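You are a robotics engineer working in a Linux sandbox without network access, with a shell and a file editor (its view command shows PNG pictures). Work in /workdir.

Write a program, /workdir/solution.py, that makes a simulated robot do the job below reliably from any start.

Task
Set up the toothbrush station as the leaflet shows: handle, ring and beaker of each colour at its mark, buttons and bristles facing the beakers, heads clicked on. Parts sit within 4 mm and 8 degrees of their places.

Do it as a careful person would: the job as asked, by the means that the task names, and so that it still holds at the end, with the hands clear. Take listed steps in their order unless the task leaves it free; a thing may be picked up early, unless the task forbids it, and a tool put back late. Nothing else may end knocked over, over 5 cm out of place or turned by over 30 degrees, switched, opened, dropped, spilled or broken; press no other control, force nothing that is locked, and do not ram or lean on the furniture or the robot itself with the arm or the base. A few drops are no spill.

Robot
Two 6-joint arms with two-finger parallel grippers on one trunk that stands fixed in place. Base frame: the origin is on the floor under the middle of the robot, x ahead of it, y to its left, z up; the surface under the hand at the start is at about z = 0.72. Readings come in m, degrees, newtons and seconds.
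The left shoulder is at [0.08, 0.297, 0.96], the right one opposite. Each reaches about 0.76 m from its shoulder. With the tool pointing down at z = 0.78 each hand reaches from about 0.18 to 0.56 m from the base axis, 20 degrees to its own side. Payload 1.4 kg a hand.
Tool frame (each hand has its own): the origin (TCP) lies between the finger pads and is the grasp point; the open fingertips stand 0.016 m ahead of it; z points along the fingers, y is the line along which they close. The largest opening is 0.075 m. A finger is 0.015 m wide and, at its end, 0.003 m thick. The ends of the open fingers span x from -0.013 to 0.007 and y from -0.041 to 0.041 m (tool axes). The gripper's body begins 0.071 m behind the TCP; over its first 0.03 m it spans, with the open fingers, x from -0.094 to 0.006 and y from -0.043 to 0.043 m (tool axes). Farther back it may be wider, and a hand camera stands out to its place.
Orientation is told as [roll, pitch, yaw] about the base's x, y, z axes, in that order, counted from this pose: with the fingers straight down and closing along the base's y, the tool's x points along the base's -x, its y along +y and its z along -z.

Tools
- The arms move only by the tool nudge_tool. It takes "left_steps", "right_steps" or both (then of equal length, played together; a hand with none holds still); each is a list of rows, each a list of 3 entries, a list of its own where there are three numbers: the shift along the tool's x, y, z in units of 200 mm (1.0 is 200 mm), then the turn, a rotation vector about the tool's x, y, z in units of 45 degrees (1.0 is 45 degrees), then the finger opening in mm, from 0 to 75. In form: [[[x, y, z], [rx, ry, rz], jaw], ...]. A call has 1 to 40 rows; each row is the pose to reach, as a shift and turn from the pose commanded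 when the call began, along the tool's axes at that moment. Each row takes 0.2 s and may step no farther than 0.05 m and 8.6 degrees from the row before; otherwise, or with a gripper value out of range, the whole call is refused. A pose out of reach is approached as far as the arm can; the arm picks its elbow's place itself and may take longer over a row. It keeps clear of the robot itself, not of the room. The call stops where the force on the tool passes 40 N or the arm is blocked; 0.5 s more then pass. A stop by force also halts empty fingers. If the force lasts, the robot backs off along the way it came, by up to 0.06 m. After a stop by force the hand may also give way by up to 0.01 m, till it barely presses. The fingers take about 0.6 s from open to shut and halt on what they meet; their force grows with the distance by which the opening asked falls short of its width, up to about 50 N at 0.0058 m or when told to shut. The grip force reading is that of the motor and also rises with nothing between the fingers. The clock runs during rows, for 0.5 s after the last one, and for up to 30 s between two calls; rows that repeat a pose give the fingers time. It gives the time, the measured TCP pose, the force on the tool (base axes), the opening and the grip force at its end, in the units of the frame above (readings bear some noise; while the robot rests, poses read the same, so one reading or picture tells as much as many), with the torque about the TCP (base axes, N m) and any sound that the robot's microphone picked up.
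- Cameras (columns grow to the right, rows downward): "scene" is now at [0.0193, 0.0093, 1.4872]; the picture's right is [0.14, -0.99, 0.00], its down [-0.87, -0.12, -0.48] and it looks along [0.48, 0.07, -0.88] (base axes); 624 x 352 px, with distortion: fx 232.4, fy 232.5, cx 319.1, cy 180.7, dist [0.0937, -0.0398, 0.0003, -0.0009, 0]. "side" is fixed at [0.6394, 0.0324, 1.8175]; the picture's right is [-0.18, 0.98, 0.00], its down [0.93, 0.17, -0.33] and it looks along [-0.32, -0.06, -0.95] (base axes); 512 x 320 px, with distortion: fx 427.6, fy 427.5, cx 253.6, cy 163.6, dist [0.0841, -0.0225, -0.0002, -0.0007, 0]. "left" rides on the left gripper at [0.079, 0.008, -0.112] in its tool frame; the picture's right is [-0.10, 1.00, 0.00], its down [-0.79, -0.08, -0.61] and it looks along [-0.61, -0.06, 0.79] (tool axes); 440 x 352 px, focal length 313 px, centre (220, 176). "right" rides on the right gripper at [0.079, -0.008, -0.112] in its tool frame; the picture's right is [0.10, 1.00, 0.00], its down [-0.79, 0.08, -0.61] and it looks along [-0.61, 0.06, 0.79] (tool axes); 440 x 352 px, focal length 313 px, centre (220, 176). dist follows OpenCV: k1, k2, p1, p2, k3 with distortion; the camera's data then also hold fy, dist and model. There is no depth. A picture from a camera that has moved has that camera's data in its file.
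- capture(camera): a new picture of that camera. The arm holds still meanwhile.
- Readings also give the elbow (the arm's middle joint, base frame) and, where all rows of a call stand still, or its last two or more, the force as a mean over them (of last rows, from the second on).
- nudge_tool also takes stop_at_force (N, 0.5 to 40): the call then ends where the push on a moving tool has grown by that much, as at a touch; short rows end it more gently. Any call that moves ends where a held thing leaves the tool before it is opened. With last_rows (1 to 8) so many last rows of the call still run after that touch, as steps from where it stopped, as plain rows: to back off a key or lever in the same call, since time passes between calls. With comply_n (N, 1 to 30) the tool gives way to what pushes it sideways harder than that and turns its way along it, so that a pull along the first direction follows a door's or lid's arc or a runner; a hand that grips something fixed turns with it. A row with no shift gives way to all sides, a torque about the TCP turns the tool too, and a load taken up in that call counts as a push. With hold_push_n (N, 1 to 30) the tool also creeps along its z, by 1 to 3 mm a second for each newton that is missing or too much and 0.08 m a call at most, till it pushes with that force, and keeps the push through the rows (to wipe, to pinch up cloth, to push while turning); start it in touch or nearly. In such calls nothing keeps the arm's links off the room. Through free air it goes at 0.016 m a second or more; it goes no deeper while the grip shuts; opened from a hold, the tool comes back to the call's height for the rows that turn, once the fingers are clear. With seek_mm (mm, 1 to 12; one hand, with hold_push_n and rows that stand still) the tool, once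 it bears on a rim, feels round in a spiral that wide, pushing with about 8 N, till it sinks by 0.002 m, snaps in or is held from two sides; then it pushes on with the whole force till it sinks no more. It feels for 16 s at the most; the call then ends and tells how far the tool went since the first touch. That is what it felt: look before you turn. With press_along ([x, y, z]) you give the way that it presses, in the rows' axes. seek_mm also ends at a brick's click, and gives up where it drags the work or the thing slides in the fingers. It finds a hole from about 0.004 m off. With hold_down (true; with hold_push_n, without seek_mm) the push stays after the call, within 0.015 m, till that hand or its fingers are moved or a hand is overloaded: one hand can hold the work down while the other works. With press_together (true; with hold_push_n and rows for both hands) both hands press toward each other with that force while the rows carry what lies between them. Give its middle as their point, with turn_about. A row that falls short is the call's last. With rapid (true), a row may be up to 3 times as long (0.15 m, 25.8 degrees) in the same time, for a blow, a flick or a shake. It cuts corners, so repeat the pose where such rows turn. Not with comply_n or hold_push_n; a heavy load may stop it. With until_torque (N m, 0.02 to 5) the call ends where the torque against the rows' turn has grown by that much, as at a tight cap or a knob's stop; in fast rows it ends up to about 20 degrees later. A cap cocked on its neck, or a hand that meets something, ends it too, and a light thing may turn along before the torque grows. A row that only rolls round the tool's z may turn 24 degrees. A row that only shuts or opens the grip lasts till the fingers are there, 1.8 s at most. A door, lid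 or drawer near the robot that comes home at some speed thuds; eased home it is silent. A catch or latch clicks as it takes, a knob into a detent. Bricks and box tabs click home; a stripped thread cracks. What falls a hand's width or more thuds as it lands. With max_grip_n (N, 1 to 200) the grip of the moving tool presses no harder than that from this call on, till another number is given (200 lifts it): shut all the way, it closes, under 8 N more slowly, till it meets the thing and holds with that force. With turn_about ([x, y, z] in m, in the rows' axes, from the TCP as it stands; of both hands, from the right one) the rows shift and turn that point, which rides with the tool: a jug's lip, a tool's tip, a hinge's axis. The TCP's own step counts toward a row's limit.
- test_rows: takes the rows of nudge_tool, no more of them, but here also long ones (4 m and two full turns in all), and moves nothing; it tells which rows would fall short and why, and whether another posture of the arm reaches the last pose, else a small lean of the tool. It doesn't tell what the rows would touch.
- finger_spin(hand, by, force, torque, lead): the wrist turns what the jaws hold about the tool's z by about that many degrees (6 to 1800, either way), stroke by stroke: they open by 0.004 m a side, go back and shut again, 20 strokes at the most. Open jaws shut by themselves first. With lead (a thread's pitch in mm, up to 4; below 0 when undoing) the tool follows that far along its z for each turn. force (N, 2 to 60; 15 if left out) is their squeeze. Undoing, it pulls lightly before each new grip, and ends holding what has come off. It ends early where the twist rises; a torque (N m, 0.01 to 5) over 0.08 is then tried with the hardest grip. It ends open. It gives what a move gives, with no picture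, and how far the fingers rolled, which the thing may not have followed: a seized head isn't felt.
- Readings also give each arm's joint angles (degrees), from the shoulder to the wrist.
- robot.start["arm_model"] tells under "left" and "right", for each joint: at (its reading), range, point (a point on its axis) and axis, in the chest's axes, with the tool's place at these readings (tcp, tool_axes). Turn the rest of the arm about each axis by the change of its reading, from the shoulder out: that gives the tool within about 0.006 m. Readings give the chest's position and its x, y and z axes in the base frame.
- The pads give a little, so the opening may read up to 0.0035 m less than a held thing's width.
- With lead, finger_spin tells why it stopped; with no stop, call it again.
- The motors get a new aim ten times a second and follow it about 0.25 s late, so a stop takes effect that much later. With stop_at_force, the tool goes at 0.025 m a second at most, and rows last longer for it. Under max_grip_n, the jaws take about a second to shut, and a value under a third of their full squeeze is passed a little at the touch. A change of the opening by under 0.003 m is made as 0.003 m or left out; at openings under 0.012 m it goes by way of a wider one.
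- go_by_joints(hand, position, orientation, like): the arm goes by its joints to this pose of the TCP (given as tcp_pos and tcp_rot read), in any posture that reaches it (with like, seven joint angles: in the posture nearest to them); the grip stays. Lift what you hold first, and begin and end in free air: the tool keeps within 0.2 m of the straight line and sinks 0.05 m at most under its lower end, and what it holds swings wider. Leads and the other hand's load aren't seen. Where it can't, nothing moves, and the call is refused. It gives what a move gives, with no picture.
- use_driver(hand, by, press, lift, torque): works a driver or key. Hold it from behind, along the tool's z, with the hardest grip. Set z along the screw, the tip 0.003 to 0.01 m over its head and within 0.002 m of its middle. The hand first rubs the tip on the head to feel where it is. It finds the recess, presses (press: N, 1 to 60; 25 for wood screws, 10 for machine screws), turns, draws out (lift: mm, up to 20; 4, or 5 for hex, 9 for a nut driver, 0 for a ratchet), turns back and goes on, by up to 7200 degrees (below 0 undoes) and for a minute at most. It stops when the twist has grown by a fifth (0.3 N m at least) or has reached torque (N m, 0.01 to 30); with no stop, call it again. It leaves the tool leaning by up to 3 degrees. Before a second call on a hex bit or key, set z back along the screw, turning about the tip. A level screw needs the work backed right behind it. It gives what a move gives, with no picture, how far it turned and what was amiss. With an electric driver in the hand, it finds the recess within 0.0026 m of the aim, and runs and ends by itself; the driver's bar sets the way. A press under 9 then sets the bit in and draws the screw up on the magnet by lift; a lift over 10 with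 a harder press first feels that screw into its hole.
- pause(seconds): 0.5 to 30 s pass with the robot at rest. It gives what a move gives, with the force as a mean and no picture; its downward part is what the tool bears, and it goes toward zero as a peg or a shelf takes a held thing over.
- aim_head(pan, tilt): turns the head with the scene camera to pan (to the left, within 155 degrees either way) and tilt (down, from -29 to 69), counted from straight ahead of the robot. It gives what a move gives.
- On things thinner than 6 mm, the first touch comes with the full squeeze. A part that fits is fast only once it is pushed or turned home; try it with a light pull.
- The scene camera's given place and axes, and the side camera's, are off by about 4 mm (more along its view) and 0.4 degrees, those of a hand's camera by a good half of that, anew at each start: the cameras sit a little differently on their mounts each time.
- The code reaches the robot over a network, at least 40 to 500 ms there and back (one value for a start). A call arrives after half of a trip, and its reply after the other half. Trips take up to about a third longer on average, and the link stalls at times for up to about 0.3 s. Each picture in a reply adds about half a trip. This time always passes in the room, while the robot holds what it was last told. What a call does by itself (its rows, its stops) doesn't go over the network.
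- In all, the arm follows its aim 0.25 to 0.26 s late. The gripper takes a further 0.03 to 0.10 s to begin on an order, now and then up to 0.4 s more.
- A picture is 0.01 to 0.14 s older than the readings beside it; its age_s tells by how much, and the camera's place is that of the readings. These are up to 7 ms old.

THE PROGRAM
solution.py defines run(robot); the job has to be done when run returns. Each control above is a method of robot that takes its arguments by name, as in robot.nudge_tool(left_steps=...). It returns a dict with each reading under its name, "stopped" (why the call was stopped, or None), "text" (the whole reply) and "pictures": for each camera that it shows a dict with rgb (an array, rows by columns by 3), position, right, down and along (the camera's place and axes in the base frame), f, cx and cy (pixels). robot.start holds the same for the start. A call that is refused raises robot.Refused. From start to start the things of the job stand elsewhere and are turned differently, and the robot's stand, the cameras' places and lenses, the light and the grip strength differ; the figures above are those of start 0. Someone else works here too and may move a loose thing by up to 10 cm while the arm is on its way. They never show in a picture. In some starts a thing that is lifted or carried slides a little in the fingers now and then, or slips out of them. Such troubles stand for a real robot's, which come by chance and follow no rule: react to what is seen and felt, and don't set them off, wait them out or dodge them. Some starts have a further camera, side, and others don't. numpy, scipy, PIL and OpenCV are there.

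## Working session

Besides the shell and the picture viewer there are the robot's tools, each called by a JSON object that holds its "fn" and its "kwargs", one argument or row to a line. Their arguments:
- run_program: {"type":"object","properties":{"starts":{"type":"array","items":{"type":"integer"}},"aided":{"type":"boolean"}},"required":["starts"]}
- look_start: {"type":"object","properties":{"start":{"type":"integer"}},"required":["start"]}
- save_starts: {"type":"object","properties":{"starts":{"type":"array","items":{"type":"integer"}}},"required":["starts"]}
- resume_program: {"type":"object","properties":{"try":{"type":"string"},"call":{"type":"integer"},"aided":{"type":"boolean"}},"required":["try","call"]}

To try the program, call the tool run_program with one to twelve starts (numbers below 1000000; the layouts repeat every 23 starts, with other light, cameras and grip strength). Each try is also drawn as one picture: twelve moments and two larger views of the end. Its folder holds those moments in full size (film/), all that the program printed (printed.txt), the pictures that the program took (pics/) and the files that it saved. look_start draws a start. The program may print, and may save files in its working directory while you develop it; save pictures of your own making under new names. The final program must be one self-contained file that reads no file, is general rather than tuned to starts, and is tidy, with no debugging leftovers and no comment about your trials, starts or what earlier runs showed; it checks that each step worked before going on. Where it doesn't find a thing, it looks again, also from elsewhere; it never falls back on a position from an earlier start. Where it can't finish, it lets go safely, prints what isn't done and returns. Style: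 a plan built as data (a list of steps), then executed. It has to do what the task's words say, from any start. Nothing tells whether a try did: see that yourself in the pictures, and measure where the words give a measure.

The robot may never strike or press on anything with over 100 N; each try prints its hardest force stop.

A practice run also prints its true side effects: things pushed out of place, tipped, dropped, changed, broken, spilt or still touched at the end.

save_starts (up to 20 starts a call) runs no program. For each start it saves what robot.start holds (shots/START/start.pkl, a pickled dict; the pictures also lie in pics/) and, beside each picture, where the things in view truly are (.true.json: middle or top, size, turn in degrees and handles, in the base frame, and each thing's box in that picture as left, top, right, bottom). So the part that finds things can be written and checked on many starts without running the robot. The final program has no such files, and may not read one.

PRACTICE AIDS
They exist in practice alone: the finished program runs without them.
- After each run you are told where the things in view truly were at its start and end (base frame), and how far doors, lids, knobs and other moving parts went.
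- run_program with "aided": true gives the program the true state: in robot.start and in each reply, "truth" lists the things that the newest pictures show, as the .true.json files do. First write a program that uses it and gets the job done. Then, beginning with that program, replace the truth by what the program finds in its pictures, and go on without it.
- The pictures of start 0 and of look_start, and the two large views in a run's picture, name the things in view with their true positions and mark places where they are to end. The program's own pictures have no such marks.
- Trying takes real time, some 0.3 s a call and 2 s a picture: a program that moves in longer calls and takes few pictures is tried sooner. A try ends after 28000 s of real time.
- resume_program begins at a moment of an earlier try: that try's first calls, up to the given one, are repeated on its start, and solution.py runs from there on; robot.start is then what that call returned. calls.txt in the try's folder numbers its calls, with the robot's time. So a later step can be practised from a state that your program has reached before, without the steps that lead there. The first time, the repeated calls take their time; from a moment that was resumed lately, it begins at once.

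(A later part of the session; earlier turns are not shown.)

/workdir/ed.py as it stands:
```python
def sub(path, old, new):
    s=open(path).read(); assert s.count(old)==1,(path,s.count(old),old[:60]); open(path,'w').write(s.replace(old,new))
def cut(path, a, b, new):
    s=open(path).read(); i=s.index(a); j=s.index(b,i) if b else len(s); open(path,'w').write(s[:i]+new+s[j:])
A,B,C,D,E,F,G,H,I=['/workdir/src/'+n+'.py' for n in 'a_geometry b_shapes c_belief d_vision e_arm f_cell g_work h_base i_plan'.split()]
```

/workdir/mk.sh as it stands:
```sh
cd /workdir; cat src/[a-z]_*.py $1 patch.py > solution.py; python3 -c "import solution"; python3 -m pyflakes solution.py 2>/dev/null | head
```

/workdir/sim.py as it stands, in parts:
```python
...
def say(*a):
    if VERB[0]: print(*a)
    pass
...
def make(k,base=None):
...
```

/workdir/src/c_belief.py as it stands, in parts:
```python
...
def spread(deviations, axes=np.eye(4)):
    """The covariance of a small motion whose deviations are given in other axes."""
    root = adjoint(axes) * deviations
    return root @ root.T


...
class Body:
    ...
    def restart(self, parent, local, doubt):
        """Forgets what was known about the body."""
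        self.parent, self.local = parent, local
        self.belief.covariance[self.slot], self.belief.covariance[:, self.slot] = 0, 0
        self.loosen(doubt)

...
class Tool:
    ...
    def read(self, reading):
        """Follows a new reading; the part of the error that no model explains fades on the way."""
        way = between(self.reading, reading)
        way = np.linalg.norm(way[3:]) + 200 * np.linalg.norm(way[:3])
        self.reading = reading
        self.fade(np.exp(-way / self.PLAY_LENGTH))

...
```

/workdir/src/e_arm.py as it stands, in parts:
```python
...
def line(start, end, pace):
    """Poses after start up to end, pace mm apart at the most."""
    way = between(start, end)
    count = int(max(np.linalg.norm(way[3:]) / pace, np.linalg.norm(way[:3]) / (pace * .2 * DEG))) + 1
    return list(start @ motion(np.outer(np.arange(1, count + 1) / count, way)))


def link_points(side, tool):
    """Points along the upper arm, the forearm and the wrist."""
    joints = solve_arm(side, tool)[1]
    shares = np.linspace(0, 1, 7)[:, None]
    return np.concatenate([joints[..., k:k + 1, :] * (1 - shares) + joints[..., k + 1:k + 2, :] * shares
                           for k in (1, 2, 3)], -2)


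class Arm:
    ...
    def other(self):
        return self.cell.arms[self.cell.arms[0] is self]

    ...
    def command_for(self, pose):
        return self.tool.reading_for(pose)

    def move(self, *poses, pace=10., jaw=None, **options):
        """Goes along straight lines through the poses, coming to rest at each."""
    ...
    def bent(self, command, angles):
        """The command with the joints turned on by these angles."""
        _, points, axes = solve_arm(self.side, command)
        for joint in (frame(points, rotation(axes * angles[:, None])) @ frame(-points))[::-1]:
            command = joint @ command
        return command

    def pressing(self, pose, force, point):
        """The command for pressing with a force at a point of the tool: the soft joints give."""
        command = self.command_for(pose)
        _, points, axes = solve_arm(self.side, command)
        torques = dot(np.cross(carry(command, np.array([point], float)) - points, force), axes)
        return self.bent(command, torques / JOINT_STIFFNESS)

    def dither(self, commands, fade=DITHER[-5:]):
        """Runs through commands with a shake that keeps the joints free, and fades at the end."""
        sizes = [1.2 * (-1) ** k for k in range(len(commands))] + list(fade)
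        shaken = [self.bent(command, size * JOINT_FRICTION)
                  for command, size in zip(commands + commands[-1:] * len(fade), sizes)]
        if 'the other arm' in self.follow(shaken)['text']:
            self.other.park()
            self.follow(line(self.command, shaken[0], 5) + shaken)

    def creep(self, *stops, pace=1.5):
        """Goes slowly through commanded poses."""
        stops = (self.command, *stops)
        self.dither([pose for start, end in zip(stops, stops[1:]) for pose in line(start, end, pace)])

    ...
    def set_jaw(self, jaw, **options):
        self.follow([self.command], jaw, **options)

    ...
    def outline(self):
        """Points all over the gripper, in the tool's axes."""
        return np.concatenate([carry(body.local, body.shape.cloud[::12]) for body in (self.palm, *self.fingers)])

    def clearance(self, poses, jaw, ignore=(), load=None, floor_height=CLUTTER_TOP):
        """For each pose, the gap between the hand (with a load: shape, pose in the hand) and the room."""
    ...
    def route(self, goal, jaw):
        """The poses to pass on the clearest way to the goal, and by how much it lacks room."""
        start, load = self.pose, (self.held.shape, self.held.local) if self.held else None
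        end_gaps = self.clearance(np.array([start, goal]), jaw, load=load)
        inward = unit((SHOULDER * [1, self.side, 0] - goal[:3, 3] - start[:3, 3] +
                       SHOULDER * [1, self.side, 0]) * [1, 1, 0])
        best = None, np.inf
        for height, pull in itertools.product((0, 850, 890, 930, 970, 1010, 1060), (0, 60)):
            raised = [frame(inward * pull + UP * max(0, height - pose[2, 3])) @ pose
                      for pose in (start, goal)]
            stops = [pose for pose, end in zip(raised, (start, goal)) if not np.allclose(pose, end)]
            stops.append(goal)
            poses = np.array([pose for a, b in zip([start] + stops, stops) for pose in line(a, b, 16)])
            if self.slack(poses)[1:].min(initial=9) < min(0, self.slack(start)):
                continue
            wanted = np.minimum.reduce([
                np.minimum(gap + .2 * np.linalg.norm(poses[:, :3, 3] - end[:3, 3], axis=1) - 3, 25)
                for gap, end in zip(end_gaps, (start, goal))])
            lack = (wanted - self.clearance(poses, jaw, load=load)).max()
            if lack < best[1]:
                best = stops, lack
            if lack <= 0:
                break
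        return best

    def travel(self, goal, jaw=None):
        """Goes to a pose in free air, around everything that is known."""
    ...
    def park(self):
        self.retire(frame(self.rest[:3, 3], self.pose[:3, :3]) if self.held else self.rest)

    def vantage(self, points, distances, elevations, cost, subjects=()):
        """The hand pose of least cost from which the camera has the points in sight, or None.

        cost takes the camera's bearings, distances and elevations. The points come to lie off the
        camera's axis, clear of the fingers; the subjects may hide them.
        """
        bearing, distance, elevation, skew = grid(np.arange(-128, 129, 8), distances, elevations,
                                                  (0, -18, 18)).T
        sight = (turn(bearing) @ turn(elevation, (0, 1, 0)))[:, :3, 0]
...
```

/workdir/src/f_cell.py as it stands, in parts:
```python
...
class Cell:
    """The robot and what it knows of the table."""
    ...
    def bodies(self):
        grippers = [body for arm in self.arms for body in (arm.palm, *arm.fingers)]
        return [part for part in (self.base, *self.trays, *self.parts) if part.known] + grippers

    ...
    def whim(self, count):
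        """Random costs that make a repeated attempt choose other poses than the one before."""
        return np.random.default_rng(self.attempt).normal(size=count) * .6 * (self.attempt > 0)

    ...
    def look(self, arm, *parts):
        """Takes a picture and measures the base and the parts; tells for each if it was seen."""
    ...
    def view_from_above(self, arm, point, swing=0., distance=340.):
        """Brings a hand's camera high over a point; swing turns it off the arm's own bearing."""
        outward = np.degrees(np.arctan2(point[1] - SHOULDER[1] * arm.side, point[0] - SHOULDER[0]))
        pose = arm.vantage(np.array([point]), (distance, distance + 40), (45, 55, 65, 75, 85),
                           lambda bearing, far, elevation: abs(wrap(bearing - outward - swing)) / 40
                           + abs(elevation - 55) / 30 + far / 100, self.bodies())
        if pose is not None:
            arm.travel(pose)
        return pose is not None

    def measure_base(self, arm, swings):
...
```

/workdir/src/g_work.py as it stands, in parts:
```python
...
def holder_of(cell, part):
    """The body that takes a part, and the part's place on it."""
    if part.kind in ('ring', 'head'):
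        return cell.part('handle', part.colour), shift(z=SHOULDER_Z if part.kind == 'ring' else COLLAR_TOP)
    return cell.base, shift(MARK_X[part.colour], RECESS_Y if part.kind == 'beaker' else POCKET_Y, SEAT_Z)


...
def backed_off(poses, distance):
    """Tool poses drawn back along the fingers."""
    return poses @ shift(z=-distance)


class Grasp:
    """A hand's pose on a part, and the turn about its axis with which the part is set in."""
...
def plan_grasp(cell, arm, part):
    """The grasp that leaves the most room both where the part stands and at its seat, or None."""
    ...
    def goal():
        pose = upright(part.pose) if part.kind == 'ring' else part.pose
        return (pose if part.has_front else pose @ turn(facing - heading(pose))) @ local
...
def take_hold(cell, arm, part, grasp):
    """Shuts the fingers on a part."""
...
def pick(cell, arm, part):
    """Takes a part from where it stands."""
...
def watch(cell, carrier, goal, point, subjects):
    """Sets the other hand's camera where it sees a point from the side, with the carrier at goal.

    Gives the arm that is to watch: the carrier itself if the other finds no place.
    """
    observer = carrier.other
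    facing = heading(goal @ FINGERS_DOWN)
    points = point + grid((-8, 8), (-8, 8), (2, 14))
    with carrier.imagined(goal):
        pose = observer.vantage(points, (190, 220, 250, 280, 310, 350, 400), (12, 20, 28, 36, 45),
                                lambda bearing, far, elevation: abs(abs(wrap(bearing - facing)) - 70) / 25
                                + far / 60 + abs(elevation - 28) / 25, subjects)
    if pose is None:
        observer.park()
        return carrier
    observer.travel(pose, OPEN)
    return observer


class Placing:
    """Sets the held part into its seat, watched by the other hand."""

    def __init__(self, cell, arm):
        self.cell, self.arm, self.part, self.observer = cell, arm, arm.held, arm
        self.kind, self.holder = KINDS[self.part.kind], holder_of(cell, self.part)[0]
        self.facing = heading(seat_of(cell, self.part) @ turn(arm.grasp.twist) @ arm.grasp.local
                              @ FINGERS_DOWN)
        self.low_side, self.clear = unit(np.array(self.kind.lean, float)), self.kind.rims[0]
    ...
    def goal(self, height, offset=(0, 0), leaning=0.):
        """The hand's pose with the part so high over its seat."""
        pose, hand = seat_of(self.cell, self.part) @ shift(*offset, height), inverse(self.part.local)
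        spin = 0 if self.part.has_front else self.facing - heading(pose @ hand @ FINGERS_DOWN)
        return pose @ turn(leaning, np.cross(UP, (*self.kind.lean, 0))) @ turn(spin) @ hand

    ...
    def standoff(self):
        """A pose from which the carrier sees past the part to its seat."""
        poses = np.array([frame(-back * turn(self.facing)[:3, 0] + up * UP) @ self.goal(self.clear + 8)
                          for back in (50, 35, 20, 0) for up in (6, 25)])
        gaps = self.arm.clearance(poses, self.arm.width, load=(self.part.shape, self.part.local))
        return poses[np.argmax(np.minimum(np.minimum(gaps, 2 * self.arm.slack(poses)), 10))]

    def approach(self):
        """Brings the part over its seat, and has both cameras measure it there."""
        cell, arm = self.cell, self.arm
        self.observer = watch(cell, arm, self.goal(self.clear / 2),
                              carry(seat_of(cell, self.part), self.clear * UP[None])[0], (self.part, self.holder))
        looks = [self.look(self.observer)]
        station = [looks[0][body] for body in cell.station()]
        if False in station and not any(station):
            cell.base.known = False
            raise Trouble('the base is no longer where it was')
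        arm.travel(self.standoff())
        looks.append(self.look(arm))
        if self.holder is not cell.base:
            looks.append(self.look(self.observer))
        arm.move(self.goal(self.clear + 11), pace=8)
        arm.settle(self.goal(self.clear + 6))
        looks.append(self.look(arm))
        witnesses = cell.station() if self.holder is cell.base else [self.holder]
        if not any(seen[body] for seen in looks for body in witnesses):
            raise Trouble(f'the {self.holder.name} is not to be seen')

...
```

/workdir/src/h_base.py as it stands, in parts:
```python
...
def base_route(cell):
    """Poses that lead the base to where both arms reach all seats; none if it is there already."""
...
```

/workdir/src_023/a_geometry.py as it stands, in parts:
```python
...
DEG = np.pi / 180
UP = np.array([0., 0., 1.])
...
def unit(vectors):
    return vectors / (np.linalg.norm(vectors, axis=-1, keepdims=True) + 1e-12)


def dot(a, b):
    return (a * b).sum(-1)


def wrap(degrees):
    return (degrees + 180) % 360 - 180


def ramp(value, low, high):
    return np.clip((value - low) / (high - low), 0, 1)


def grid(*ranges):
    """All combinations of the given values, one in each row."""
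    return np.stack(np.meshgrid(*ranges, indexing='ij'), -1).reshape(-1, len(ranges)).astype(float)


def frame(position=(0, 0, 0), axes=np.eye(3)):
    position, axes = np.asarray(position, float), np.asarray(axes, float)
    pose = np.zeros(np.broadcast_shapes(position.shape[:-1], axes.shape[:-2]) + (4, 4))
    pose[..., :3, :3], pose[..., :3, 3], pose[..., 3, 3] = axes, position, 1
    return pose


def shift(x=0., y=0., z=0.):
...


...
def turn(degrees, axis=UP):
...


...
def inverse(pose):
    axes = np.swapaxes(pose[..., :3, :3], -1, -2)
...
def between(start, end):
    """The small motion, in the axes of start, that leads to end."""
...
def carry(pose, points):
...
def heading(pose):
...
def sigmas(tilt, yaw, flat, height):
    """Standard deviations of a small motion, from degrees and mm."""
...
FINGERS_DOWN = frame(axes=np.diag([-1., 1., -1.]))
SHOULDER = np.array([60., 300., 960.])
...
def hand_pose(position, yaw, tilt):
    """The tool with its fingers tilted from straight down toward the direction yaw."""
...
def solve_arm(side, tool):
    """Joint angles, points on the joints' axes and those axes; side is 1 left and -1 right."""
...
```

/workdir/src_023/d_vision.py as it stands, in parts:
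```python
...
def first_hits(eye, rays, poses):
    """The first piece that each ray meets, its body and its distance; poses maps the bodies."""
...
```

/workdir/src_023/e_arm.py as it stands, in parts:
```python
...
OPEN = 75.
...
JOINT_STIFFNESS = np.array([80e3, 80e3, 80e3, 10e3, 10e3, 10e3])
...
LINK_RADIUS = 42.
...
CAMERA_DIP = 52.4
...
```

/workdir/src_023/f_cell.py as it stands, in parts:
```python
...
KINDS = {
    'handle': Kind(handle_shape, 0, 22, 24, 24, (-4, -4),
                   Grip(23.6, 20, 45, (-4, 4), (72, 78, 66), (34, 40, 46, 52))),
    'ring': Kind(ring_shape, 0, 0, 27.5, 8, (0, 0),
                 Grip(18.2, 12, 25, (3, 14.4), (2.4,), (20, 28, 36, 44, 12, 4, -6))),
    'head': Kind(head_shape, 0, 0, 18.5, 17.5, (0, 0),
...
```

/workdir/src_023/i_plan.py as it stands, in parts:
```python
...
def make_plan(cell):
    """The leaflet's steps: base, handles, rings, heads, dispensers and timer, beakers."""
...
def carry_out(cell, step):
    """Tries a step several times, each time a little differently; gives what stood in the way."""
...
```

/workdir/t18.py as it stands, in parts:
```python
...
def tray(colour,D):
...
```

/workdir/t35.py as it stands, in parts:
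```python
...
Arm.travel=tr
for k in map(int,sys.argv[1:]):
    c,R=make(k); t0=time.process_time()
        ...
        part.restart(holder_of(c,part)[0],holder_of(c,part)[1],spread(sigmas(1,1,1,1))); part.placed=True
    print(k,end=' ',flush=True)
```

```bash
cd /workdir && python3 - <<'EOF'
from ed import *
cut(E,"    def vantage(",None,'''    def vantages(self, points, distances, elevations, cost, subjects=()):
        """A few different hand poses from which the camera has the points in sight, the cheapest first.

        cost takes the camera's bearings, distances and elevations. The points come to lie off the
        camera's axis, clear of the fingers; the subjects may hide them.
        """
        bearing, distance, elevation, skew = grid(np.arange(-128, 129, 8), distances, elevations,
                                                  (0, -18, 18)).T
        sight = (turn(bearing) @ turn(elevation, (0, 1, 0)))[:, :3, 0]
        eyes = points.mean(0) - distance[:, None] * sight
        poses = hand_pose((0, 0, 0), bearing, CAMERA_DIP - elevation + 10)
        poses = poses @ turn(skew, self.mount[:3, 1])
        poses[:, :3, 3] = eyes - poses[:, :3, :3] @ self.mount[:3, 3]
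        slack = self.slack(poses)
        apart = cdist(poses[:, :3, 3], carry(self.other.pose, self.other.outline())).min(1)
        costs = cost(bearing, distance, elevation) + ramp(slack, 20, 0) + abs(skew) / 25
        costs += self.cell.whim(len(costs))
        usable = np.nonzero((slack > 5) & (apart > HAND_GAP))[0]
        own = (self.palm, *self.fingers, *subjects)
        room = {body: body.pose for body in self.cell.bodies() if body not in own}
        links, found = link_points(-self.side, self.other.pose), []
        for k in usable[np.argsort(costs[usable])]:
            if any(np.linalg.norm(eyes[k] - eyes[other]) < 60 for other in found):
                continue
            lengths = np.linalg.norm(points - eyes[k], axis=1)
            hidden = first_hits(eyes[k], unit(points - eyes[k]), room)[2] < lengths
            ray = eyes[k] + np.outer(np.linspace(0, distance[k], 12), sight[k])
            if (hidden.mean() < .3 and cdist(ray, links).min() > LINK_RADIUS
                    and self.clearance(poses[k:k + 1], self.width)[0] > 20):
                found.append(k)
                if len(found) == 3:
                    break
        say('   vantage', *(f'[{bearing[k]:.0f} {distance[k]:.0f} {elevation[k]:.0f} {skew[k]:.0f}]' for k in found))
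        return poses[found]

    def visit(self, poses):
        """Goes, with open fingers, to the first of the poses that it can get to; tells if there was one."""
        for pose in poses:
            with contextlib.suppress(Trouble):
                self.travel(pose, OPEN)
                return True
        return False
''')
sub(E,"(0, 850, 890, 930, 970, 1010, 1060), (0, 60))","(0, 850, 890, 930, 970, 1010, 1060), (0, 60, -60))")
sub(F,"""        pose = arm.vantage(np.array([point]), (distance, distance + 40), (45, 55, 65, 75, 85),
                           lambda bearing, far, elevation: abs(wrap(bearing - outward - swing)) / 40
                           + abs(elevation - 55) / 30 + far / 100, self.bodies())
        if pose is not None:
            arm.travel(pose)
        return pose is not None
""","""        return arm.visit(arm.vantages(
            np.array([point]), (distance, distance + 40), (45, 55, 65, 75, 85),
            lambda bearing, far, elevation: abs(wrap(bearing - outward - swing)) / 40
            + abs(elevation - 55) / 30 + far / 100, self.bodies()))
""")
cut(G,"        pose = observer.vantage(","class Placing",'''        poses = observer.vantages(points, (190, 220, 250, 280, 310, 350, 400), (12, 20, 28, 36, 45),
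                                  lambda bearing, far, elevation: abs(abs(wrap(bearing - facing)) - 70) / 20
                                  + far / 60 + abs(elevation - 28) / 25, subjects)
    if observer.visit(poses):
        return observer
    observer.park()
    return carrier


''')
EOF
cat >> t35.py <<'EOF'
EOF
python3 - <<'EOF'
s=open('/workdir/t35.py').read()
s=s.replace("for k in map(int","""_w=dev.watch; ANG=[]
def w(cell,car,goal,point,sub):
    o=_w(cell,car,goal,point,sub); d=point-o.camera.pose[:3,3]
    if sub[0].kind in('ring','head'): ANG.append('%s%s:%s'%(sub[0].colour[0],sub[0].kind[0],'none' if o is car else '%d/%d'%(wrap(np.degrees(np.arctan2(d[1],d[0]))-heading(goal@FINGERS_DOWN)),np.linalg.norm(d))))
    return o
dev.watch=w
for k in map(int""").replace("print(k,end=' ',flush=True)","print(k,b[:2,3],*ANG,'cpu %.0f'%(time.process_time()-t0),flush=True); ANG.clear()")
open('/workdir/t35.py','w').write(s)
EOF
(timeout 560 python3 t35.py 0 4 1 3 > v/s1.txt 2>&1 & timeout 560 python3 t35.py 11 15 8 19 > v/s2.txt 2>&1; wait); cat v/s1.txt v/s2.txt | cut -c1-260 | head -20
```

```text
0 [414.   6.] br:7/401 pr:2/401 gr:none yr:none bh:none ph:none gh:none yh:none cpu 45
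    from [514.39 246.   832.31] 0 to [ 334.39 -191.    839.31] 0 slack [47.35 26.89] gaps [36.89 23.38] lack 24.155645533735395 other [ 330. -400. 1030.]
  ! 4 yellow handle the left hand has no clear way
4 [350. -80.] br:22/403 pr:22/403 gr:5/402 yr:none bh:none ph:none gh:none yh:none cpu 63
1 [380.   0.] br:-44/311 pr:none gr:19/403 yr:none bh:none ph:none gh:none yh:none cpu 48
3 [460.  50.] br:12/401 pr:10/402 gr:10/402 yr:none bh:none ph:none gh:none yh:none cpu 40
    from [213.63  95.04 940.16] 41 to [179.27 106.11 953.53] -8 slack [50.48  6.72] gaps [45.78 60.  ] lack 64.82848042757573 other [ 330.  400. 1030.]
11 [390. 100.] br:23/351 pr:22/351 gr:none yr:14/403 bh:none ph:none gh:none yh:none cpu 45
15 [380. -50.] br:-4/401 pr:20/403 gr:13/403 yr:none bh:none ph:none gh:none yh:none cpu 55
8 [460. 100.] br:15/401 pr:16/402 gr:15/403 yr:10/402 bh:none ph:none gh:none yh:none cpu 40
19 [420.  50.] br:40/353 pr:36/352 gr:27/403 yr:8/403 bh:none ph:none gh:none yh:none cpu 43
```

```bash
cd /workdir && python3 - <<'EOF'
from ed import *
sub(G,"self.goal(self.clear / 2),","self.goal(self.clear + 8),")
EOF
(timeout 560 python3 t35.py 0 4 1 3 > v/s1.txt 2>&1 & timeout 560 python3 t35.py 11 15 8 19 > v/s2.txt 2>&1; wait); cat v/s1.txt v/s2.txt | cut -c1-260 | head -20;  grep -h -A9 "== set in the .* \(ring\|head\) 0" runs/023_start{33,35,40}/say.txt | grep vantage | tr -d '\n' | sed 's/ *vantage/ |/g;s/\.0//g'
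```

```text
0 [414.   6.] br:71/281 pr:66/281 gr:66/281 yr:76/281 bh:66/312 ph:74/281 gh:74/312 yh:74/312 cpu 48
    from [514.39 246.   832.31] 0 to [ 334.39 -191.    839.31] 0 slack [47.35 26.89] gaps [36.89 23.38] lack 24.155645533735395 other [ 330. -400. 1030.]
  ! 4 yellow handle the left hand has no clear way
4 [350. -80.] br:70/281 pr:70/281 gr:69/312 yr:84/281 bh:72/312 ph:72/312 gh:72/312 yh:74/312 cpu 62
1 [380.   0.] br:-68/281 pr:74/281 gr:67/281 yr:74/281 bh:71/312 ph:71/281 gh:71/281 yh:71/312 cpu 51
3 [460.  50.] br:69/281 pr:75/281 gr:74/281 yr:73/312 bh:71/312 ph:71/312 gh:71/312 yh:71/312 cpu 46
11 [390. 100.] br:70/281 pr:70/281 gr:68/281 yr:71/281 bh:72/281 ph:72/312 gh:72/312 yh:72/312 cpu 50
15 [380. -50.] br:68/281 pr:68/281 gr:69/312 yr:67/312 bh:72/312 ph:72/312 gh:72/312 yh:72/312 cpu 56
8 [460. 100.] br:72/281 pr:72/281 gr:71/281 yr:74/281 bh:72/312 ph:72/312 gh:72/312 yh:72/312 cpu 49
19 [420.  50.] br:72/282 pr:76/282 gr:66/281 yr:72/281 bh:71/312 ph:72/312 gh:72/312 yh:72/312 cpu 47
 | 80 260 12 0 | 88 220 12 0 | 80 260 12 0 | 80 260 12 0 | 88 260 12 0 | 104 300 12 0 | 88 260 12 0 | 88 260 12 0 | 64 260 12 0 | 72 260 12 0 | 72 260 12 0 | 72 260 12 0 | 80 260 12 0 | 96 260 12 0 | 80 260 12 0 | 48 260 12 0 | 8 340 55 0 | 64 260 12 0 | 8 340 55 0 | 32 260 12 0 | 96 300 12 0 | 72 260 12 0 | 64 260 12 0 | 64 300 20 0
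```

```bash
cd /workdir && cat > t36.py <<'EOF'
from sim import *
c,R=make(4)
for a in c.arms: a.park()
r=base_route(c); c.base.local=r[-1] if len(r) else c.base.pose
for part in c.parts[:3]: part.restart(*holder_of(c,part),spread(sigmas(1,1,1,1))); part.placed=True
arm=c.arms[0]; part=c.parts[3]; pick(c,arm,part); P=Placing(c,arm); goal=P.standoff(); start=arm.pose; print(arm.grasp.tilt,arm.grasp.height)
load=(part.shape,part.local)
for h in (850,890,930,970,1010):
  for pull in (0,-60):
    raised=[frame((-pull,0,max(0,h-p[2,3])))@p for p in (start,goal)]; stops=raised+[goal]
    poses=np.array([p for a,b in zip([start]+stops,stops) for p in line(a,b,16)]); g=arm.clearance(poses,24,load=load); k=g.argmin()
    print(h,pull,'slack %.0f'%arm.slack(poses).min(),'gap %.0f'%g.min(),poses[k][:3,3],'noload %.0f'%arm.clearance(poses,24).min(),solve_arm(1,poses[arm.slack(poses).argmin()])[0].round())
EOF
python3 t36.py
```

```text
52 72
850 0 slack 27 gap -9 [394.39 -45.33 850.  ] noload -3 [ 71.  58.  57.  43. 138.  61.]
850 -60 slack 23 gap -1 [ 412.39 -147.3   850.  ] noload -1 [ 65.  63.  46.  42. 136.  53.]
890 0 slack 27 gap -9 [394.39 -45.33 890.  ] noload 6 [ 71.  56.  50.  51. 138.  61.]
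890 -60 slack 14 gap 15 [ 418.39 -132.73  890.  ] noload 23 [ 65.  63.  38.  50. 136.  53.]
930 0 slack 16 gap -0 [394.39 -45.33 930.  ] noload 23 [ 71.  57.  40.  60. 138.  61.]
930 -60 slack -10 gap 21 [ 418.39 -132.73  930.  ] noload 23 [ 65.  71.  14.  67. 136.  53.]
970 0 slack -11 gap 23 [ 334.39 -191.    839.31] noload 23 [ 71.  66.  12.  79. 138.  61.]
970 -60 slack -23 gap 23 [ 334.39 -191.    839.31] noload 23 [ 65.  73.   0.  78. 136.  53.]
1010 0 slack -28 gap 23 [ 334.39 -191.    839.31] noload 23 [ 71.  70.  -4.  91. 138.  61.]
1010 -60 slack -39 gap 23 [ 334.39 -191.    839.31] noload 23 [ 65.  77. -16.  90. 136.  53.]
```

```bash
cd /workdir && python3 - <<'EOF'
from ed import *
sub(E,"""        for height, pull in itertools.product((0, 850, 890, 930, 970, 1010, 1060), (0, 60, -60)):
            raised = [frame(inward * pull + UP * max(0, height - pose[2, 3])) @ pose
                      for pose in (start, goal)]""","""        for height, pull in itertools.product((0, 850, 890, 930, 970, 1010, 1060),
                                              (0, 60 * inward, (60, 0, 0), (-50, 0, 0))):
            raised = [frame(pull + UP * max(0, height - pose[2, 3])) @ pose for pose in (start, goal)]""")
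sub(E,"""        inward = unit((SHOULDER * [1, self.side, 0] - goal[:3, 3] - start[:3, 3] +
                       SHOULDER * [1, self.side, 0]) * [1, 1, 0])""","""        inward = unit((2 * SHOULDER * [1, self.side, 0] - goal[:3, 3] - start[:3, 3]) * [1, 1, 0])""")
EOF
cat > exp7.py <<'EOF'

def run(robot):
    cell = Cell(robot)
    for step in make_plan(cell)[:2]: carry_out(cell, step)
    timer = cell.part('timer', 'sand')
    loc = carry(inverse(cell.trays[1].pose), timer.pose[None, :3, 3])[0]
    part = timer if loc[1] > 115 else cell.part('ring', 'green')
    hand = KINDS[part.kind].hand; arm, tray = cell.arms[hand], cell.trays[hand]
    cell.attempt = 0
    grasp = plan_grasp(cell, arm, part); say('grasp', part.name, grasp.tilt, grasp.yaw + heading(part.pose), 'tray', heading(tray.pose))
    take_hold(cell, arm, part, grasp)
    home = frame(part.pose[:3, 3]) @ turn(heading(tray.pose)); hand0 = inverse(home) @ arm.pose
    foot = part.local[:3, 3]
    def rep(tag):
        say('R', tag, 'foot', (inverse(home) @ part.pose)[:3, 3], 'rot', between(home, arm.pose @ inverse(hand0))[:3] / DEG, 'lag %.1f' % arm.lag, 'w %.1f' % arm.width, f'#{cell.robot.n}')
    def cmd(M, up): return arm.pressing(home @ M @ hand0, up * UP, foot)
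    def free():
        arm.creep(cmd(np.eye(4), 0), arm.command_for(shift(z=9) @ home @ hand0)); rep('test')
        z = (inverse(home) @ part.pose)[2, 3]
        cell.look(arm, tray)
        if z < 6: arm.creep(cmd(np.eye(4), 0))
        return z > 6
    if free(): return
    for name, axis, amp, up in (('twist', UP, 6, 2.5), ('twist', UP, 12, 3), ('rock y', (0, 1, 0), 6, 2), ('rock x', (1, 0, 0), 6, 2), ('rock y', (0, 1, 0), 12, 2), ('rock x', (1, 0, 0), 12, 2)):
        for k in range(3):
            for s in (1, -1):
                arm.creep(cmd(turn(s * amp, axis), up), pace=8)
                if k != 1: rep(f'{name} {s*amp}')
        arm.creep(cmd(np.eye(4), up), pace=8); rep(name + ' end')
        if free(): break
    arm.held = None; arm.set_jaw(grasp.opening); arm.move(backed_off(arm.pose, 45))
EOF
sh mk.sh exp7.py
```

```text
(no output)
```

{"fn": "run_program", "kwargs": {
  "starts": [38,42],
  "aided": true
}}

```text
start 38: the program ran to its end; ended at 185 s after 62 calls; force stops 0; side effects: none; picture: runs/024_start38/film.png
truly, at the start (base frame, m): toothbrush station base middle [0.513, -0.054, 0.737], turned -79.0 degrees; blue brush handle middle [0.57, 0.234, 0.796], turned -90.0 degrees; blue marker ring middle [0.388, 0.333, 0.729], turned -166.0 degrees; pink brush handle middle [0.57, 0.358, 0.796], turned -90.0 degrees; pink marker ring middle [0.351, 0.197, 0.729], turned -144.0 degrees; green brush handle middle [0.57, 0.172, 0.796], turned -90.0 degrees; green marker ring middle [0.423, 0.375, 0.729], turned -133.0 degrees; yellow brush handle middle [0.57, 0.296, 0.796], turned -90.0 degrees; yellow marker ring middle [0.424, 0.261, 0.729], turned -52.0 degrees; blue rinsing beaker middle [0.478, -0.42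, 0.764], turned -91.0 degrees; pink rinsing beaker middle [0.386, -0.308, 0.764], turned -91.0 degrees; green rinsing beaker middle [0.481, -0.31, 0.764], turned -91.0 degrees; yellow rinsing beaker middle [0.383, -0.418, 0.764], turned -91.0 degrees; mint toothpaste dispenser middle [0.57, -0.442, 0.779], turned -91.0 degrees; sand timer middle [0.605, -0.356, 0.767], turned -27.0 degrees; orange toothpaste dispenser middle [0.574, -0.292, 0.779], turned -91.0 degrees
truly, at the end (base frame, m): toothbrush station base middle [0.513, -0.054, 0.737], turned -79.0 degrees; blue brush handle middle [0.57, 0.234, 0.796], turned -90.0 degrees; blue marker ring middle [0.388, 0.333, 0.729], turned -166.0 degrees; pink brush handle middle [0.57, 0.358, 0.796], turned -90.0 degrees; pink marker ring middle [0.351, 0.197, 0.729], turned -144.0 degrees; green brush handle middle [0.57, 0.172, 0.796], turned -90.0 degrees; green marker ring middle [0.423, 0.375, 0.729], turned -133.0 degrees; yellow brush handle middle [0.57, 0.296, 0.796], turned -90.0 degrees; yellow marker ring middle [0.424, 0.261, 0.729], turned -52.0 degrees; blue rinsing beaker middle [0.458, -0.423, 0.764], turned -93.0 degrees; pink rinsing beaker middle [0.354, -0.318, 0.764], turned -87.0 degrees; green rinsing beaker middle [0.451, -0.313, 0.764], turned -83.0 degrees; yellow rinsing beaker middle [0.361, -0.428, 0.764], turned -87.0 degrees; mint toothpaste dispenser middle [0.55, -0.437, 0.779], turned -87.0 degrees; sand timer middle [0.579, -0.352, 0.768], turned -23.0 degrees; orange toothpaste dispenser middle [0.541, -0.287, 0.779], turned -87.0 degrees
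Traceback (most recent call last):
  File "solution.py", line 2143, in run
    try: _run(robot)
         ~~~~^^^^^^^
  File "solution.py", line 2079, in run
    arm.creep(cmd(turn(s * amp, axis), up), pace=8)
    ~~~~~~~~~^^^^^^^^^^^^^^^^^^^^^^^^^^^^^^^^^^^^^^
  File "solution.py", line 977, in creep
    self.dither([pose for start, end in zip(stops, stops[1:]) for pose in line(start, end, pace)])
    ~~~~~~~~~~~^^^^^^^^^^^^^^^^^^^^^^^^^^^^^^^^^^^^^^^^^^^^^^^^^^^^^^^^^^^^^^^^^^^^^^^^^^^^^^^^^^^
  File "solution.py", line 970, in dither
    if 'the other arm' in self.follow(shaken)['text']:
                          ~~~~~~~~~~~^^^^^^^^
  File "solution.py", line 936, in follow
    raise Trouble(f'the {part.name} slipped out of the fingers')
<run_path>.Trouble: the sand timer slipped out of the fingers

real 196s cpu 8s

start 42: the program ran to its end; ended at 114 s after 60 calls; force stops 0; side effects: none; picture: runs/024_start42/film.png
truly, at the start (base frame, m): toothbrush station base middle [0.423, 0.049, 0.737], turned -71.0 degrees; blue brush handle middle [0.52, 0.334, 0.796], turned -90.0 degrees; blue marker ring middle [0.299, 0.401, 0.729], turned 140.0 degrees; pink brush handle middle [0.52, 0.458, 0.796], turned -90.0 degrees; pink marker ring middle [0.298, 0.311, 0.729], turned -94.0 degrees; green brush handle middle [0.52, 0.272, 0.796], turned -90.0 degrees; green marker ring middle [0.316, 0.494, 0.73], turned 135.0 degrees; yellow brush handle middle [0.52, 0.396, 0.796], turned -90.0 degrees; yellow marker ring middle [0.367, 0.372, 0.729], turned 20.0 degrees; blue rinsing beaker middle [0.435, -0.32, 0.764], turned -90.0 degrees; pink rinsing beaker middle [0.34, -0.21, 0.764], turned -90.0 degrees; green rinsing beaker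 middle [0.435, -0.21, 0.764], turned -90.0 degrees; yellow rinsing beaker middle [0.34, -0.32, 0.764], turned -90.0 degrees; mint toothpaste dispenser middle [0.528, -0.34, 0.779], turned -90.0 degrees; sand timer middle [0.528, -0.265, 0.766], turned -90.0 degrees; orange toothpaste dispenser middle [0.528, -0.19, 0.779], turned -90.0 degrees
truly, at the end (base frame, m): toothbrush station base middle [0.423, 0.049, 0.737], turned -71.0 degrees; blue brush handle middle [0.519, 0.334, 0.796], turned -90.0 degrees; blue marker ring middle [0.298, 0.399, 0.729], turned 141.0 degrees; pink brush handle middle [0.518, 0.458, 0.796], turned -90.0 degrees; pink marker ring middle [0.298, 0.309, 0.729], turned -94.0 degrees; green brush handle middle [0.519, 0.272, 0.796], turned -90.0 degrees; green marker ring middle [0.314, 0.492, 0.73], turned 135.0 degrees; yellow brush handle middle [0.519, 0.396, 0.796], turned -90.0 degrees; yellow marker ring middle [0.366, 0.371, 0.729], turned 20.0 degrees; blue rinsing beaker middle [0.435, -0.32, 0.764], turned -90.0 degrees; pink rinsing beaker middle [0.34, -0.21, 0.764], turned -90.0 degrees; green rinsing beaker middle [0.435, -0.21, 0.764], turned -90.0 degrees; yellow rinsing beaker middle [0.34, -0.32, 0.764], turned -90.0 degrees; mint toothpaste dispenser middle [0.528, -0.34, 0.779], turned -90.0 degrees; sand timer middle [0.528, -0.265, 0.766], turned -90.0 degrees; orange toothpaste dispenser middle [0.528, -0.19, 0.779], turned -90.0 degrees
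real 127s cpu 7s
```

```bash
cd /workdir && for r in 38 42; do sed -n '/^grasp/,$p' runs/024_start$r/say.txt | sed 's/  */ /g' | grep -v "File\|~~\|^ [a-z]* *[a-z_.]*(" | cut -c1-150 | head -44; done
```

```text
grasp sand timer 56 0.0 tray -90.69219549003604
 #30 v11 R: sand timer n63 0.95 x3 d5.9
 #33 v12 R: sand timer n68 0.92 x5 d2.2
 miss [-0.6 -0.1 0.4] width 24.8 25.3
R test foot [-0.6 -3.8 0.5] rot [-0.9 0.2 -0.1] lag 8.9 w 24.8 #36
 #37 v13 R: right tray MISS n109 0.00 x0/n96 0.70 x6 d17.3
R twist 6 foot [-1. -2.4 0.8] rot [-0.4 1.1 4.5] lag 25.4 w 24.8 #39
R twist -6 foot [-0.5 0.1 0.8] rot [-0. -0.6 -4.4] lag 24.7 w 24.5 #40
R twist 6 foot [-3.4 0.5 1. ] rot [0.1 1. 4.7] lag 24.0 w 24.1 #43
R twist -6 foot [-2.8 1.3 1.4] rot [ 0.4 -0.5 -4. ] lag 24.2 w 24.1 #44
R twist end foot [-2.9 1. 1.6] rot [ 0.3 0.9 -0.9] lag 23.8 w 24.1 #45
R test foot [-2.9 -2.4 1.1] rot [-0.8 0.6 -0.3] lag 8.3 w 24.1 #46
 #47 v14 R: 
R twist 12 foot [-5. -0.8 1.6] rot [-0.1 1.3 10.7] lag 28.5 w 23.8 #49
R twist -12 foot [0.4 2.1 2.4] rot [ 0.3 -0.8 -10. ] lag 27.3 w 23.5 #50
R twist 12 foot [-5.4 2.7 4.1] rot [ 0.7 1.3 11.2] lag 25.2 w 22.8 #53
R twist -12 foot [1.9 6.3 5.1] rot [ 1.4 -0.9 -10.3] lag 23.5 w 21.8 #54
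R twist end foot [-2.3 6.3 5. ] rot [ 1.2 0.6 -0.7] lag 23.8 w 21.4 #55
R test foot [-3.1 0.1 4. ] rot [-0.1 0.7 -0.1] lag 5.5 w 21.4 #56
 #57 v15 R: right tray MISS n114 0.00 x0/n0 0.00 x13 d22.0
R rock y 6 foot [-3.9 1.9 4.3] rot [0.3 6.2 0.1] lag 16.1 w 21.4 #59
R rock y -6 foot [-3.9 3. 4.6] rot [ 0.8 -4.9 -0. ] lag 15.6 w 21.4 #60
 #62 STOPPED stopped in row 7 (right hand): the held thing left the tool; the commanded pose is now the measured one
Traceback (most recent call last):
<run_path>.Trouble: the sand timer slipped out of the fingers

real 196s cpu 8s
grasp green ring 20 0.0 tray -88.80424637610722
 #36 v14 L: left tray n175 0.70 x2 d2.0; green ring n34 1.00 x0 d0.3
 felt 3.1 lag 7.1
 #42 v15 L: green ring n39 1.00 x0 d0.6
 miss [-1.8 0.9 -0.8] width 18.0 18.2
R test foot [ 1. -0.6 5.3] rot [-0.1 -0.2 0. ] lag 3.9 w 18.0 #47
 #48 v16 L: left tray MISS n161 0.48 x3/n158 0.46 x2 d7.3
R twist 6 foot [1.8 1. 0.6] rot [ 0.2 -0.2 5.2] lag 9.6 w 18.0 #50
R twist -6 foot [-0.7 1.9 1. ] rot [ 0.5 -0.1 -5.3] lag 6.9 w 17.9 #51
R twist 6 foot [-1.7 3.4 1.2] rot [0.8 0.1 4.5] lag 5.7 w 17.9 #54
R twist -6 foot [-0.8 5. 1.7] rot [ 0.9 0.1 -5.6] lag 5.1 w 17.3 #55
R twist end foot [-0.7 4.5 1.6] rot [ 0.8 0.3 -1.1] lag 5.7 w 17.3 #56
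R test foot [1.7 1.7 6.4] rot [ 0.5 -0.3 -0.1] lag 3.4 w 16.8 #57
 #58 v17 L: left tray MISS n163 0.53 x8/n161 0.56 x3 d5.6
real 127s cpu 7s
```

```bash
cd /workdir && python3 - <<'EOF'
from ed import *
cut(E,"    def pressing(","    def dither(",'''    def pressing(self, pose, force, point, torque=(0, 0, 0)):
        """The command for pressing with a force at a point of the tool: the soft joints give."""
        command = self.command_for(pose)
        _, points, axes = solve_arm(self.side, command)
        torques = dot(np.cross(carry(command, np.array([point], float)) - points, force) + torque, axes)
        return self.bent(command, torques / JOINT_STIFFNESS)

    def pull(self):
        """The force with which the hand pulls, from how far its joints have given."""
        now, points, axes = solve_arm(self.side, self.tool.reading)
        given = np.c_[axes, np.cross(points - self.tool.reading[:3, 3], axes)]
        way = np.kron(np.eye(2), self.tool.reading[:3, :3]) @ between(self.tool.reading, self.command)
        return np.linalg.solve(given.T @ (given / JOINT_STIFFNESS[:, None]), way)[3:]

''')
sub(E,"now, points, axes = solve_arm(self.side, self.tool.reading)","_, points, axes = solve_arm(self.side, self.tool.reading)")
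EOF
cat > exp7.py <<'EOF'

def run(robot):
    cell = Cell(robot)
    for step in make_plan(cell)[:2]: carry_out(cell, step)
    timer = cell.part('timer', 'sand')
    loc = carry(inverse(cell.trays[1].pose), timer.pose[None, :3, 3])[0]
    part = timer if loc[1] > 115 else cell.part('ring', 'green')
    hand = KINDS[part.kind].hand; arm, tray = cell.arms[hand], cell.trays[hand]
    cell.attempt = 0
    grasp = plan_grasp(cell, arm, part)
    if part is timer: grasp = Grasp(part, 72, 56, -heading(part.pose))
    say('grasp', part.name, grasp.tilt, grasp.yaw + heading(part.pose), 'tray', heading(tray.pose))
    take_hold(cell, arm, part, grasp)
    arm.set_jaw(0, max_grip_n=200)
    home = frame(part.pose[:3, 3]); start = arm.pose; hand0 = inverse(home) @ start
    def rep(tag):
        say('R', tag, 'foot', (inverse(home) @ part.pose)[:3, 3], 'rot', between(home, arm.pose @ inverse(hand0))[:3] / DEG, 'F', arm.pull(), 'w %.1f' % arm.width, f'#{cell.robot.n}')
    arm.creep(arm.pressing(shift(z=3) @ start, 2.5 * UP, (0, 0, 0))); rep('test')
    arm.creep(arm.command_for(start)); rep('back')
    way = unit(start[:3, 1] * [1, 1, 0])
    way *= np.sign(way @ (tray.pose[:3, 3] - home[:3, 3]))
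    axis, fulcrum = np.cross(UP, way), frame(home[:3, 3] + 13 * way - UP)
    point = carry(inverse(start), fulcrum[None, :3, 3])[0]
    angle, torque = 0, 200
    for k in range(22):
        pose = fulcrum @ turn(angle + 3, axis) @ inverse(fulcrum) @ start
        if arm.clearance(pose[None], arm.width, (part, tray), floor_height=-np.inf)[0] < 0 or arm.slack(pose) < 1: say('no room'); break
        arm.creep(arm.pressing(pose, -5 * UP, point, torque * axis), pace=5)
        new = between(home, arm.pose @ inverse(hand0))[:3] @ axis / DEG
        rep(f'pry {torque}')
        if new - angle < 2: torque += 200
        if new - angle > 4.5: torque = max(0, torque - 200)
        angle = new
        if k % 3 == 2: cell.look(arm)
        if angle > 32 or torque > 1800: break
    now = arm.pose
    arm.creep(arm.command_for(now), pace=5); rep('slack')
    arm.creep(arm.pressing(shift(z=3) @ now, 2.5 * UP, (0, 0, 0))); rep('test')
    arm.creep(arm.command_for(shift(z=14) @ now)); rep('up')
    cell.look(arm, tray, part)
    if arm.pull()[2] < 2:
        arm.move(shift(z=30) @ now, shift(z=40) @ start, pace=5); cell.look(arm, tray, part); rep('high')
EOF
sh mk.sh exp7.py
```

```text
(no output)
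```

{"fn": "run_program", "kwargs": {
  "starts": [38,42],
  "aided": true
}}

```text
start 38: the program ran to its end; ended at 131 s after 50 calls; force stops 0; side effects: station timer is still touched; picture: runs/025_start38/film.png
truly, at the start (base frame, m): toothbrush station base middle [0.513, -0.054, 0.737], turned -79.0 degrees; blue brush handle middle [0.57, 0.234, 0.796], turned -90.0 degrees; blue marker ring middle [0.388, 0.333, 0.729], turned -166.0 degrees; pink brush handle middle [0.57, 0.358, 0.796], turned -90.0 degrees; pink marker ring middle [0.351, 0.197, 0.729], turned -144.0 degrees; green brush handle middle [0.57, 0.172, 0.796], turned -90.0 degrees; green marker ring middle [0.423, 0.375, 0.729], turned -133.0 degrees; yellow brush handle middle [0.57, 0.296, 0.796], turned -90.0 degrees; yellow marker ring middle [0.424, 0.261, 0.729], turned -52.0 degrees; blue rinsing beaker middle [0.478, -0.42, 0.764], turned -91.0 degrees; pink rinsing beaker middle [0.386, -0.308, 0.764], turned -91.0 degrees; green rinsing beaker middle [0.481, -0.31, 0.764], turned -91.0 degrees; yellow rinsing beaker middle [0.383, -0.418, 0.764], turned -91.0 degrees; mint toothpaste dispenser middle [0.57, -0.442, 0.779], turned -91.0 degrees; sand timer middle [0.605, -0.356, 0.767], turned -27.0 degrees; orange toothpaste dispenser middle [0.574, -0.292, 0.779], turned -91.0 degrees
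truly, at the end (base frame, m): toothbrush station base middle [0.513, -0.054, 0.737], turned -79.0 degrees; blue brush handle middle [0.57, 0.234, 0.796], turned -90.0 degrees; blue marker ring middle [0.388, 0.333, 0.729], turned -166.0 degrees; pink brush handle middle [0.57, 0.358, 0.796], turned -90.0 degrees; pink marker ring middle [0.351, 0.197, 0.729], turned -144.0 degrees; green brush handle middle [0.57, 0.172, 0.796], turned -90.0 degrees; green marker ring middle [0.423, 0.375, 0.729], turned -133.0 degrees; yellow brush handle middle [0.57, 0.296, 0.796], turned -90.0 degrees; yellow marker ring middle [0.424, 0.261, 0.729], turned -52.0 degrees; blue rinsing beaker middle [0.469, -0.42, 0.764], turned -91.0 degrees; pink rinsing beaker middle [0.376, -0.308, 0.764], turned -91.0 degrees; green rinsing beaker middle [0.471, -0.31, 0.764], turned -91.0 degrees; yellow rinsing beaker middle [0.374, -0.418, 0.764], turned -91.0 degrees; mint toothpaste dispenser middle [0.562, -0.442, 0.779], turned -91.0 degrees; sand timer middle [0.597, -0.368, 0.768], turned -27.0 degrees; orange toothpaste dispenser middle [0.565, -0.292, 0.779], turned -91.0 degrees
real 142s cpu 7s

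start 42: the program ran to its end; ended at 105 s after 59 calls; force stops 0; side effects: station ring green is still touched; picture: runs/025_start42/film.png
truly, at the start (base frame, m): toothbrush station base middle [0.423, 0.049, 0.737], turned -71.0 degrees; blue brush handle middle [0.52, 0.334, 0.796], turned -90.0 degrees; blue marker ring middle [0.299, 0.401, 0.729], turned 140.0 degrees; pink brush handle middle [0.52, 0.458, 0.796], turned -90.0 degrees; pink marker ring middle [0.298, 0.311, 0.729], turned -94.0 degrees; green brush handle middle [0.52, 0.272, 0.796], turned -90.0 degrees; green marker ring middle [0.316, 0.494, 0.73], turned 135.0 degrees; yellow brush handle middle [0.52, 0.396, 0.796], turned -90.0 degrees; yellow marker ring middle [0.367, 0.372, 0.729], turned 20.0 degrees; blue rinsing beaker middle [0.435, -0.32, 0.764], turned -90.0 degrees; pink rinsing beaker middle [0.34, -0.21, 0.764], turned -90.0 degrees; green rinsing beaker middle [0.435, -0.21, 0.764], turned -90.0 degrees; yellow rinsing beaker middle [0.34, -0.32, 0.764], turned -90.0 degrees; mint toothpaste dispenser middle [0.528, -0.34, 0.779], turned -90.0 degrees; sand timer middle [0.528, -0.265, 0.766], turned -90.0 degrees; orange toothpaste dispenser middle [0.528, -0.19, 0.779], turned -90.0 degrees
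truly, at the end (base frame, m): toothbrush station base middle [0.423, 0.049, 0.737], turned -71.0 degrees; blue brush handle middle [0.519, 0.334, 0.796], turned -90.0 degrees; blue marker ring middle [0.298, 0.401, 0.729], turned 140.0 degrees; pink brush handle middle [0.519, 0.458, 0.796], turned -90.0 degrees; pink marker ring middle [0.297, 0.311, 0.729], turned -94.0 degrees; green brush handle middle [0.519, 0.272, 0.796], turned -90.0 degrees; green marker ring middle [0.315, 0.493, 0.73], turned 135.0 degrees; yellow brush handle middle [0.519, 0.396, 0.796], turned -90.0 degrees; yellow marker ring middle [0.366, 0.372, 0.729], turned 20.0 degrees; blue rinsing beaker middle [0.435, -0.32, 0.764], turned -90.0 degrees; pink rinsing beaker middle [0.34, -0.21, 0.764], turned -90.0 degrees; green rinsing beaker middle [0.435, -0.21, 0.764], turned -90.0 degrees; yellow rinsing beaker middle [0.34, -0.32, 0.764], turned -90.0 degrees; mint toothpaste dispenser middle [0.528, -0.34, 0.779], turned -90.0 degrees; sand timer middle [0.528, -0.265, 0.766], turned -90.0 degrees; orange toothpaste dispenser middle [0.528, -0.19, 0.779], turned -90.0 degrees
Traceback (most recent call last):
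  File "solution.py", line 2161, in run
    try: _run(robot)
         ~~~~^^^^^^^
  File "solution.py", line 2087, in run
    arm.creep(arm.pressing(pose, -5 * UP, point, torque * axis), pace=5)
    ~~~~~~~~~^^^^^^^^^^^^^^^^^^^^^^^^^^^^^^^^^^^^^^^^^^^^^^^^^^^^^^^^^^^
  File "solution.py", line 984, in creep
    self.dither([pose for start, end in zip(stops, stops[1:]) for pose in line(start, end, pace)])
    ~~~~~~~~~~~^^^^^^^^^^^^^^^^^^^^^^^^^^^^^^^^^^^^^^^^^^^^^^^^^^^^^^^^^^^^^^^^^^^^^^^^^^^^^^^^^^^
  File "solution.py", line 977, in dither
    if 'the other arm' in self.follow(shaken)['text']:
                          ~~~~~~~~~~~^^^^^^^^
  File "solution.py", line 936, in follow
    raise Trouble(f'the {part.name} slipped out of the fingers')
<run_path>.Trouble: the green ring slipped out of the fingers

real 136s cpu 7s
```

```bash
cd /workdir && for r in 38 42; do sed -n '/^grasp/,$p' runs/025_start$r/say.txt | sed 's/  */ /g' | grep -v "File\|~~\|^ [a-z]* *[a-z_.]*(" | cut -c1-130 | head -44; done
```

```text
grasp sand timer 56 0.0 tray -90.60483353381066
 #30 v11 R: sand timer n61 0.90 x3 d5.9
 #33 v12 R: sand timer n65 0.94 x7 d2.4
 miss [-0.1 -0.2 0.5] width 25.2 25.3
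R test foot [0.2 0.2 1.2] rot [ 0.1 0. -0.1] F [-3.2 0.3 4.5] w 24.8 #37
R back foot [ 0. -0.2 0.3] rot [ 0.2 -0.1 -0.1] F [ 1. 0.1 -0.1] w 24.8 #38
R pry 200 foot [-1.8 0.7 -1.5] rot [ 3.3 0.4 -0.4] F [-6.3 0.6 -2.2] w 24.8 #39
R pry 200 foot [-2.6 0.2 -1.4] rot [ 6.4 0.5 -0.4] F [-5. 0.5 -2.4] w 24.8 #40
R pry 200 foot [-3.4 -0.2 -1.1] rot [ 8.9 0.6 -0.1] F [-3.8 0.1 -3. ] w 24.8 #41
 #42 v13 R: 
R pry 200 foot [-3.7 0.3 -0.7] rot [11.3 0.9 -0.1] F [-5.4 0.2 -3.7] w 24.8 #43
R pry 200 foot [-3.5 0. -0. ] rot [13.7 0.8 -0.1] F [-4.3 0.1 -3.7] w 24.8 #44
R pry 200 foot [-3.6 0.3 0.6] rot [16.1 0.8 -0.1] F [-3.8 -0.1 -3.9] w 24.8 #45
 #46 v14 R: 
no room
R slack foot [-1.6 1. 2.1] rot [16.4 0.4 -0.2] F [-1. 0.4 0.3] w 24.8 #47
R test foot [-1. 1. 3.4] rot [16. 0.2 -0.1] F [-2.3 0.2 4.5] w 24.8 #48
R up foot [-8.4 -0.2 2.8] rot [15.9 2.1 -0.6] F [-5.5 1.3 4.4] w 24.8 #49
 #50 v15 R: sand timer n58 0.70 x1 d1.5
real 142s cpu 7s
grasp green ring 20 1.4210854715202004e-14 tray -88.64525642964344
 #36 v14 L: left tray n176 0.63 x5/n172 0.69 x3 d3.8; green ring n33 1.00 x16/n35 1.00 x0 d3.3
 felt 1.9 lag 5.9
 #42 v15 L: green ring n39 0.97 x2 d1.0
 miss [-1.6 0.8 -0.1] width 18.0 18.2
R test foot [ 0.1 -0.7 1.7] rot [0. 0. 0.1] F [-0.3 0.9 4.1] w 17.9 #48
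R back foot [-0.3 -0.9 0. ] rot [0. 0. 0.1] F [ 0.9 1.8 -0.4] w 17.9 #49
R pry 200 foot [-1.2 -0.3 -0.3] rot [2.6 0. 0.1] F [-0. -2.4 -3.6] w 17.9 #50
R pry 200 foot [-1.2 -0.2 -0.4] rot [5.3 0.2 0.2] F [-1.1 -2.2 -2.5] w 17.9 #51
R pry 200 foot [-1.1 -0.6 -0.3] rot [7.4 0.2 0.3] F [-2.8 -5.3 -1.8] w 17.9 #52
 #53 v16 L: 
R pry 200 foot [-1.3 -0.1 -0.1] rot [ 9.9 -0.1 0.5] F [-0.2 -3.3 -1.1] w 18.0 #54
R pry 200 foot [-2. -1.1 0.1] rot [11.8 0.2 0.6] F [-1.8 -4.9 -1.3] w 18.0 #55
R pry 400 foot [-2. -1. 1.3] rot [14.2 0.3 0.6] F [-1.2 -3. -2.3] w 18.2 #56
 #57 v17 L: 
R pry 400 foot [-2. -1.3 1.4] rot [16.3 0.3 0.6] F [-2.1 -3.8 -1.9] w 18.4 #58
 #59 STOPPED stopped in row 7 (left hand): the held thing left the tool; the commanded pose is now the measured one
Traceback (most recent call last):
<run_path>.Trouble: the green ring slipped out of the fingers

real 136s cpu 7s
```

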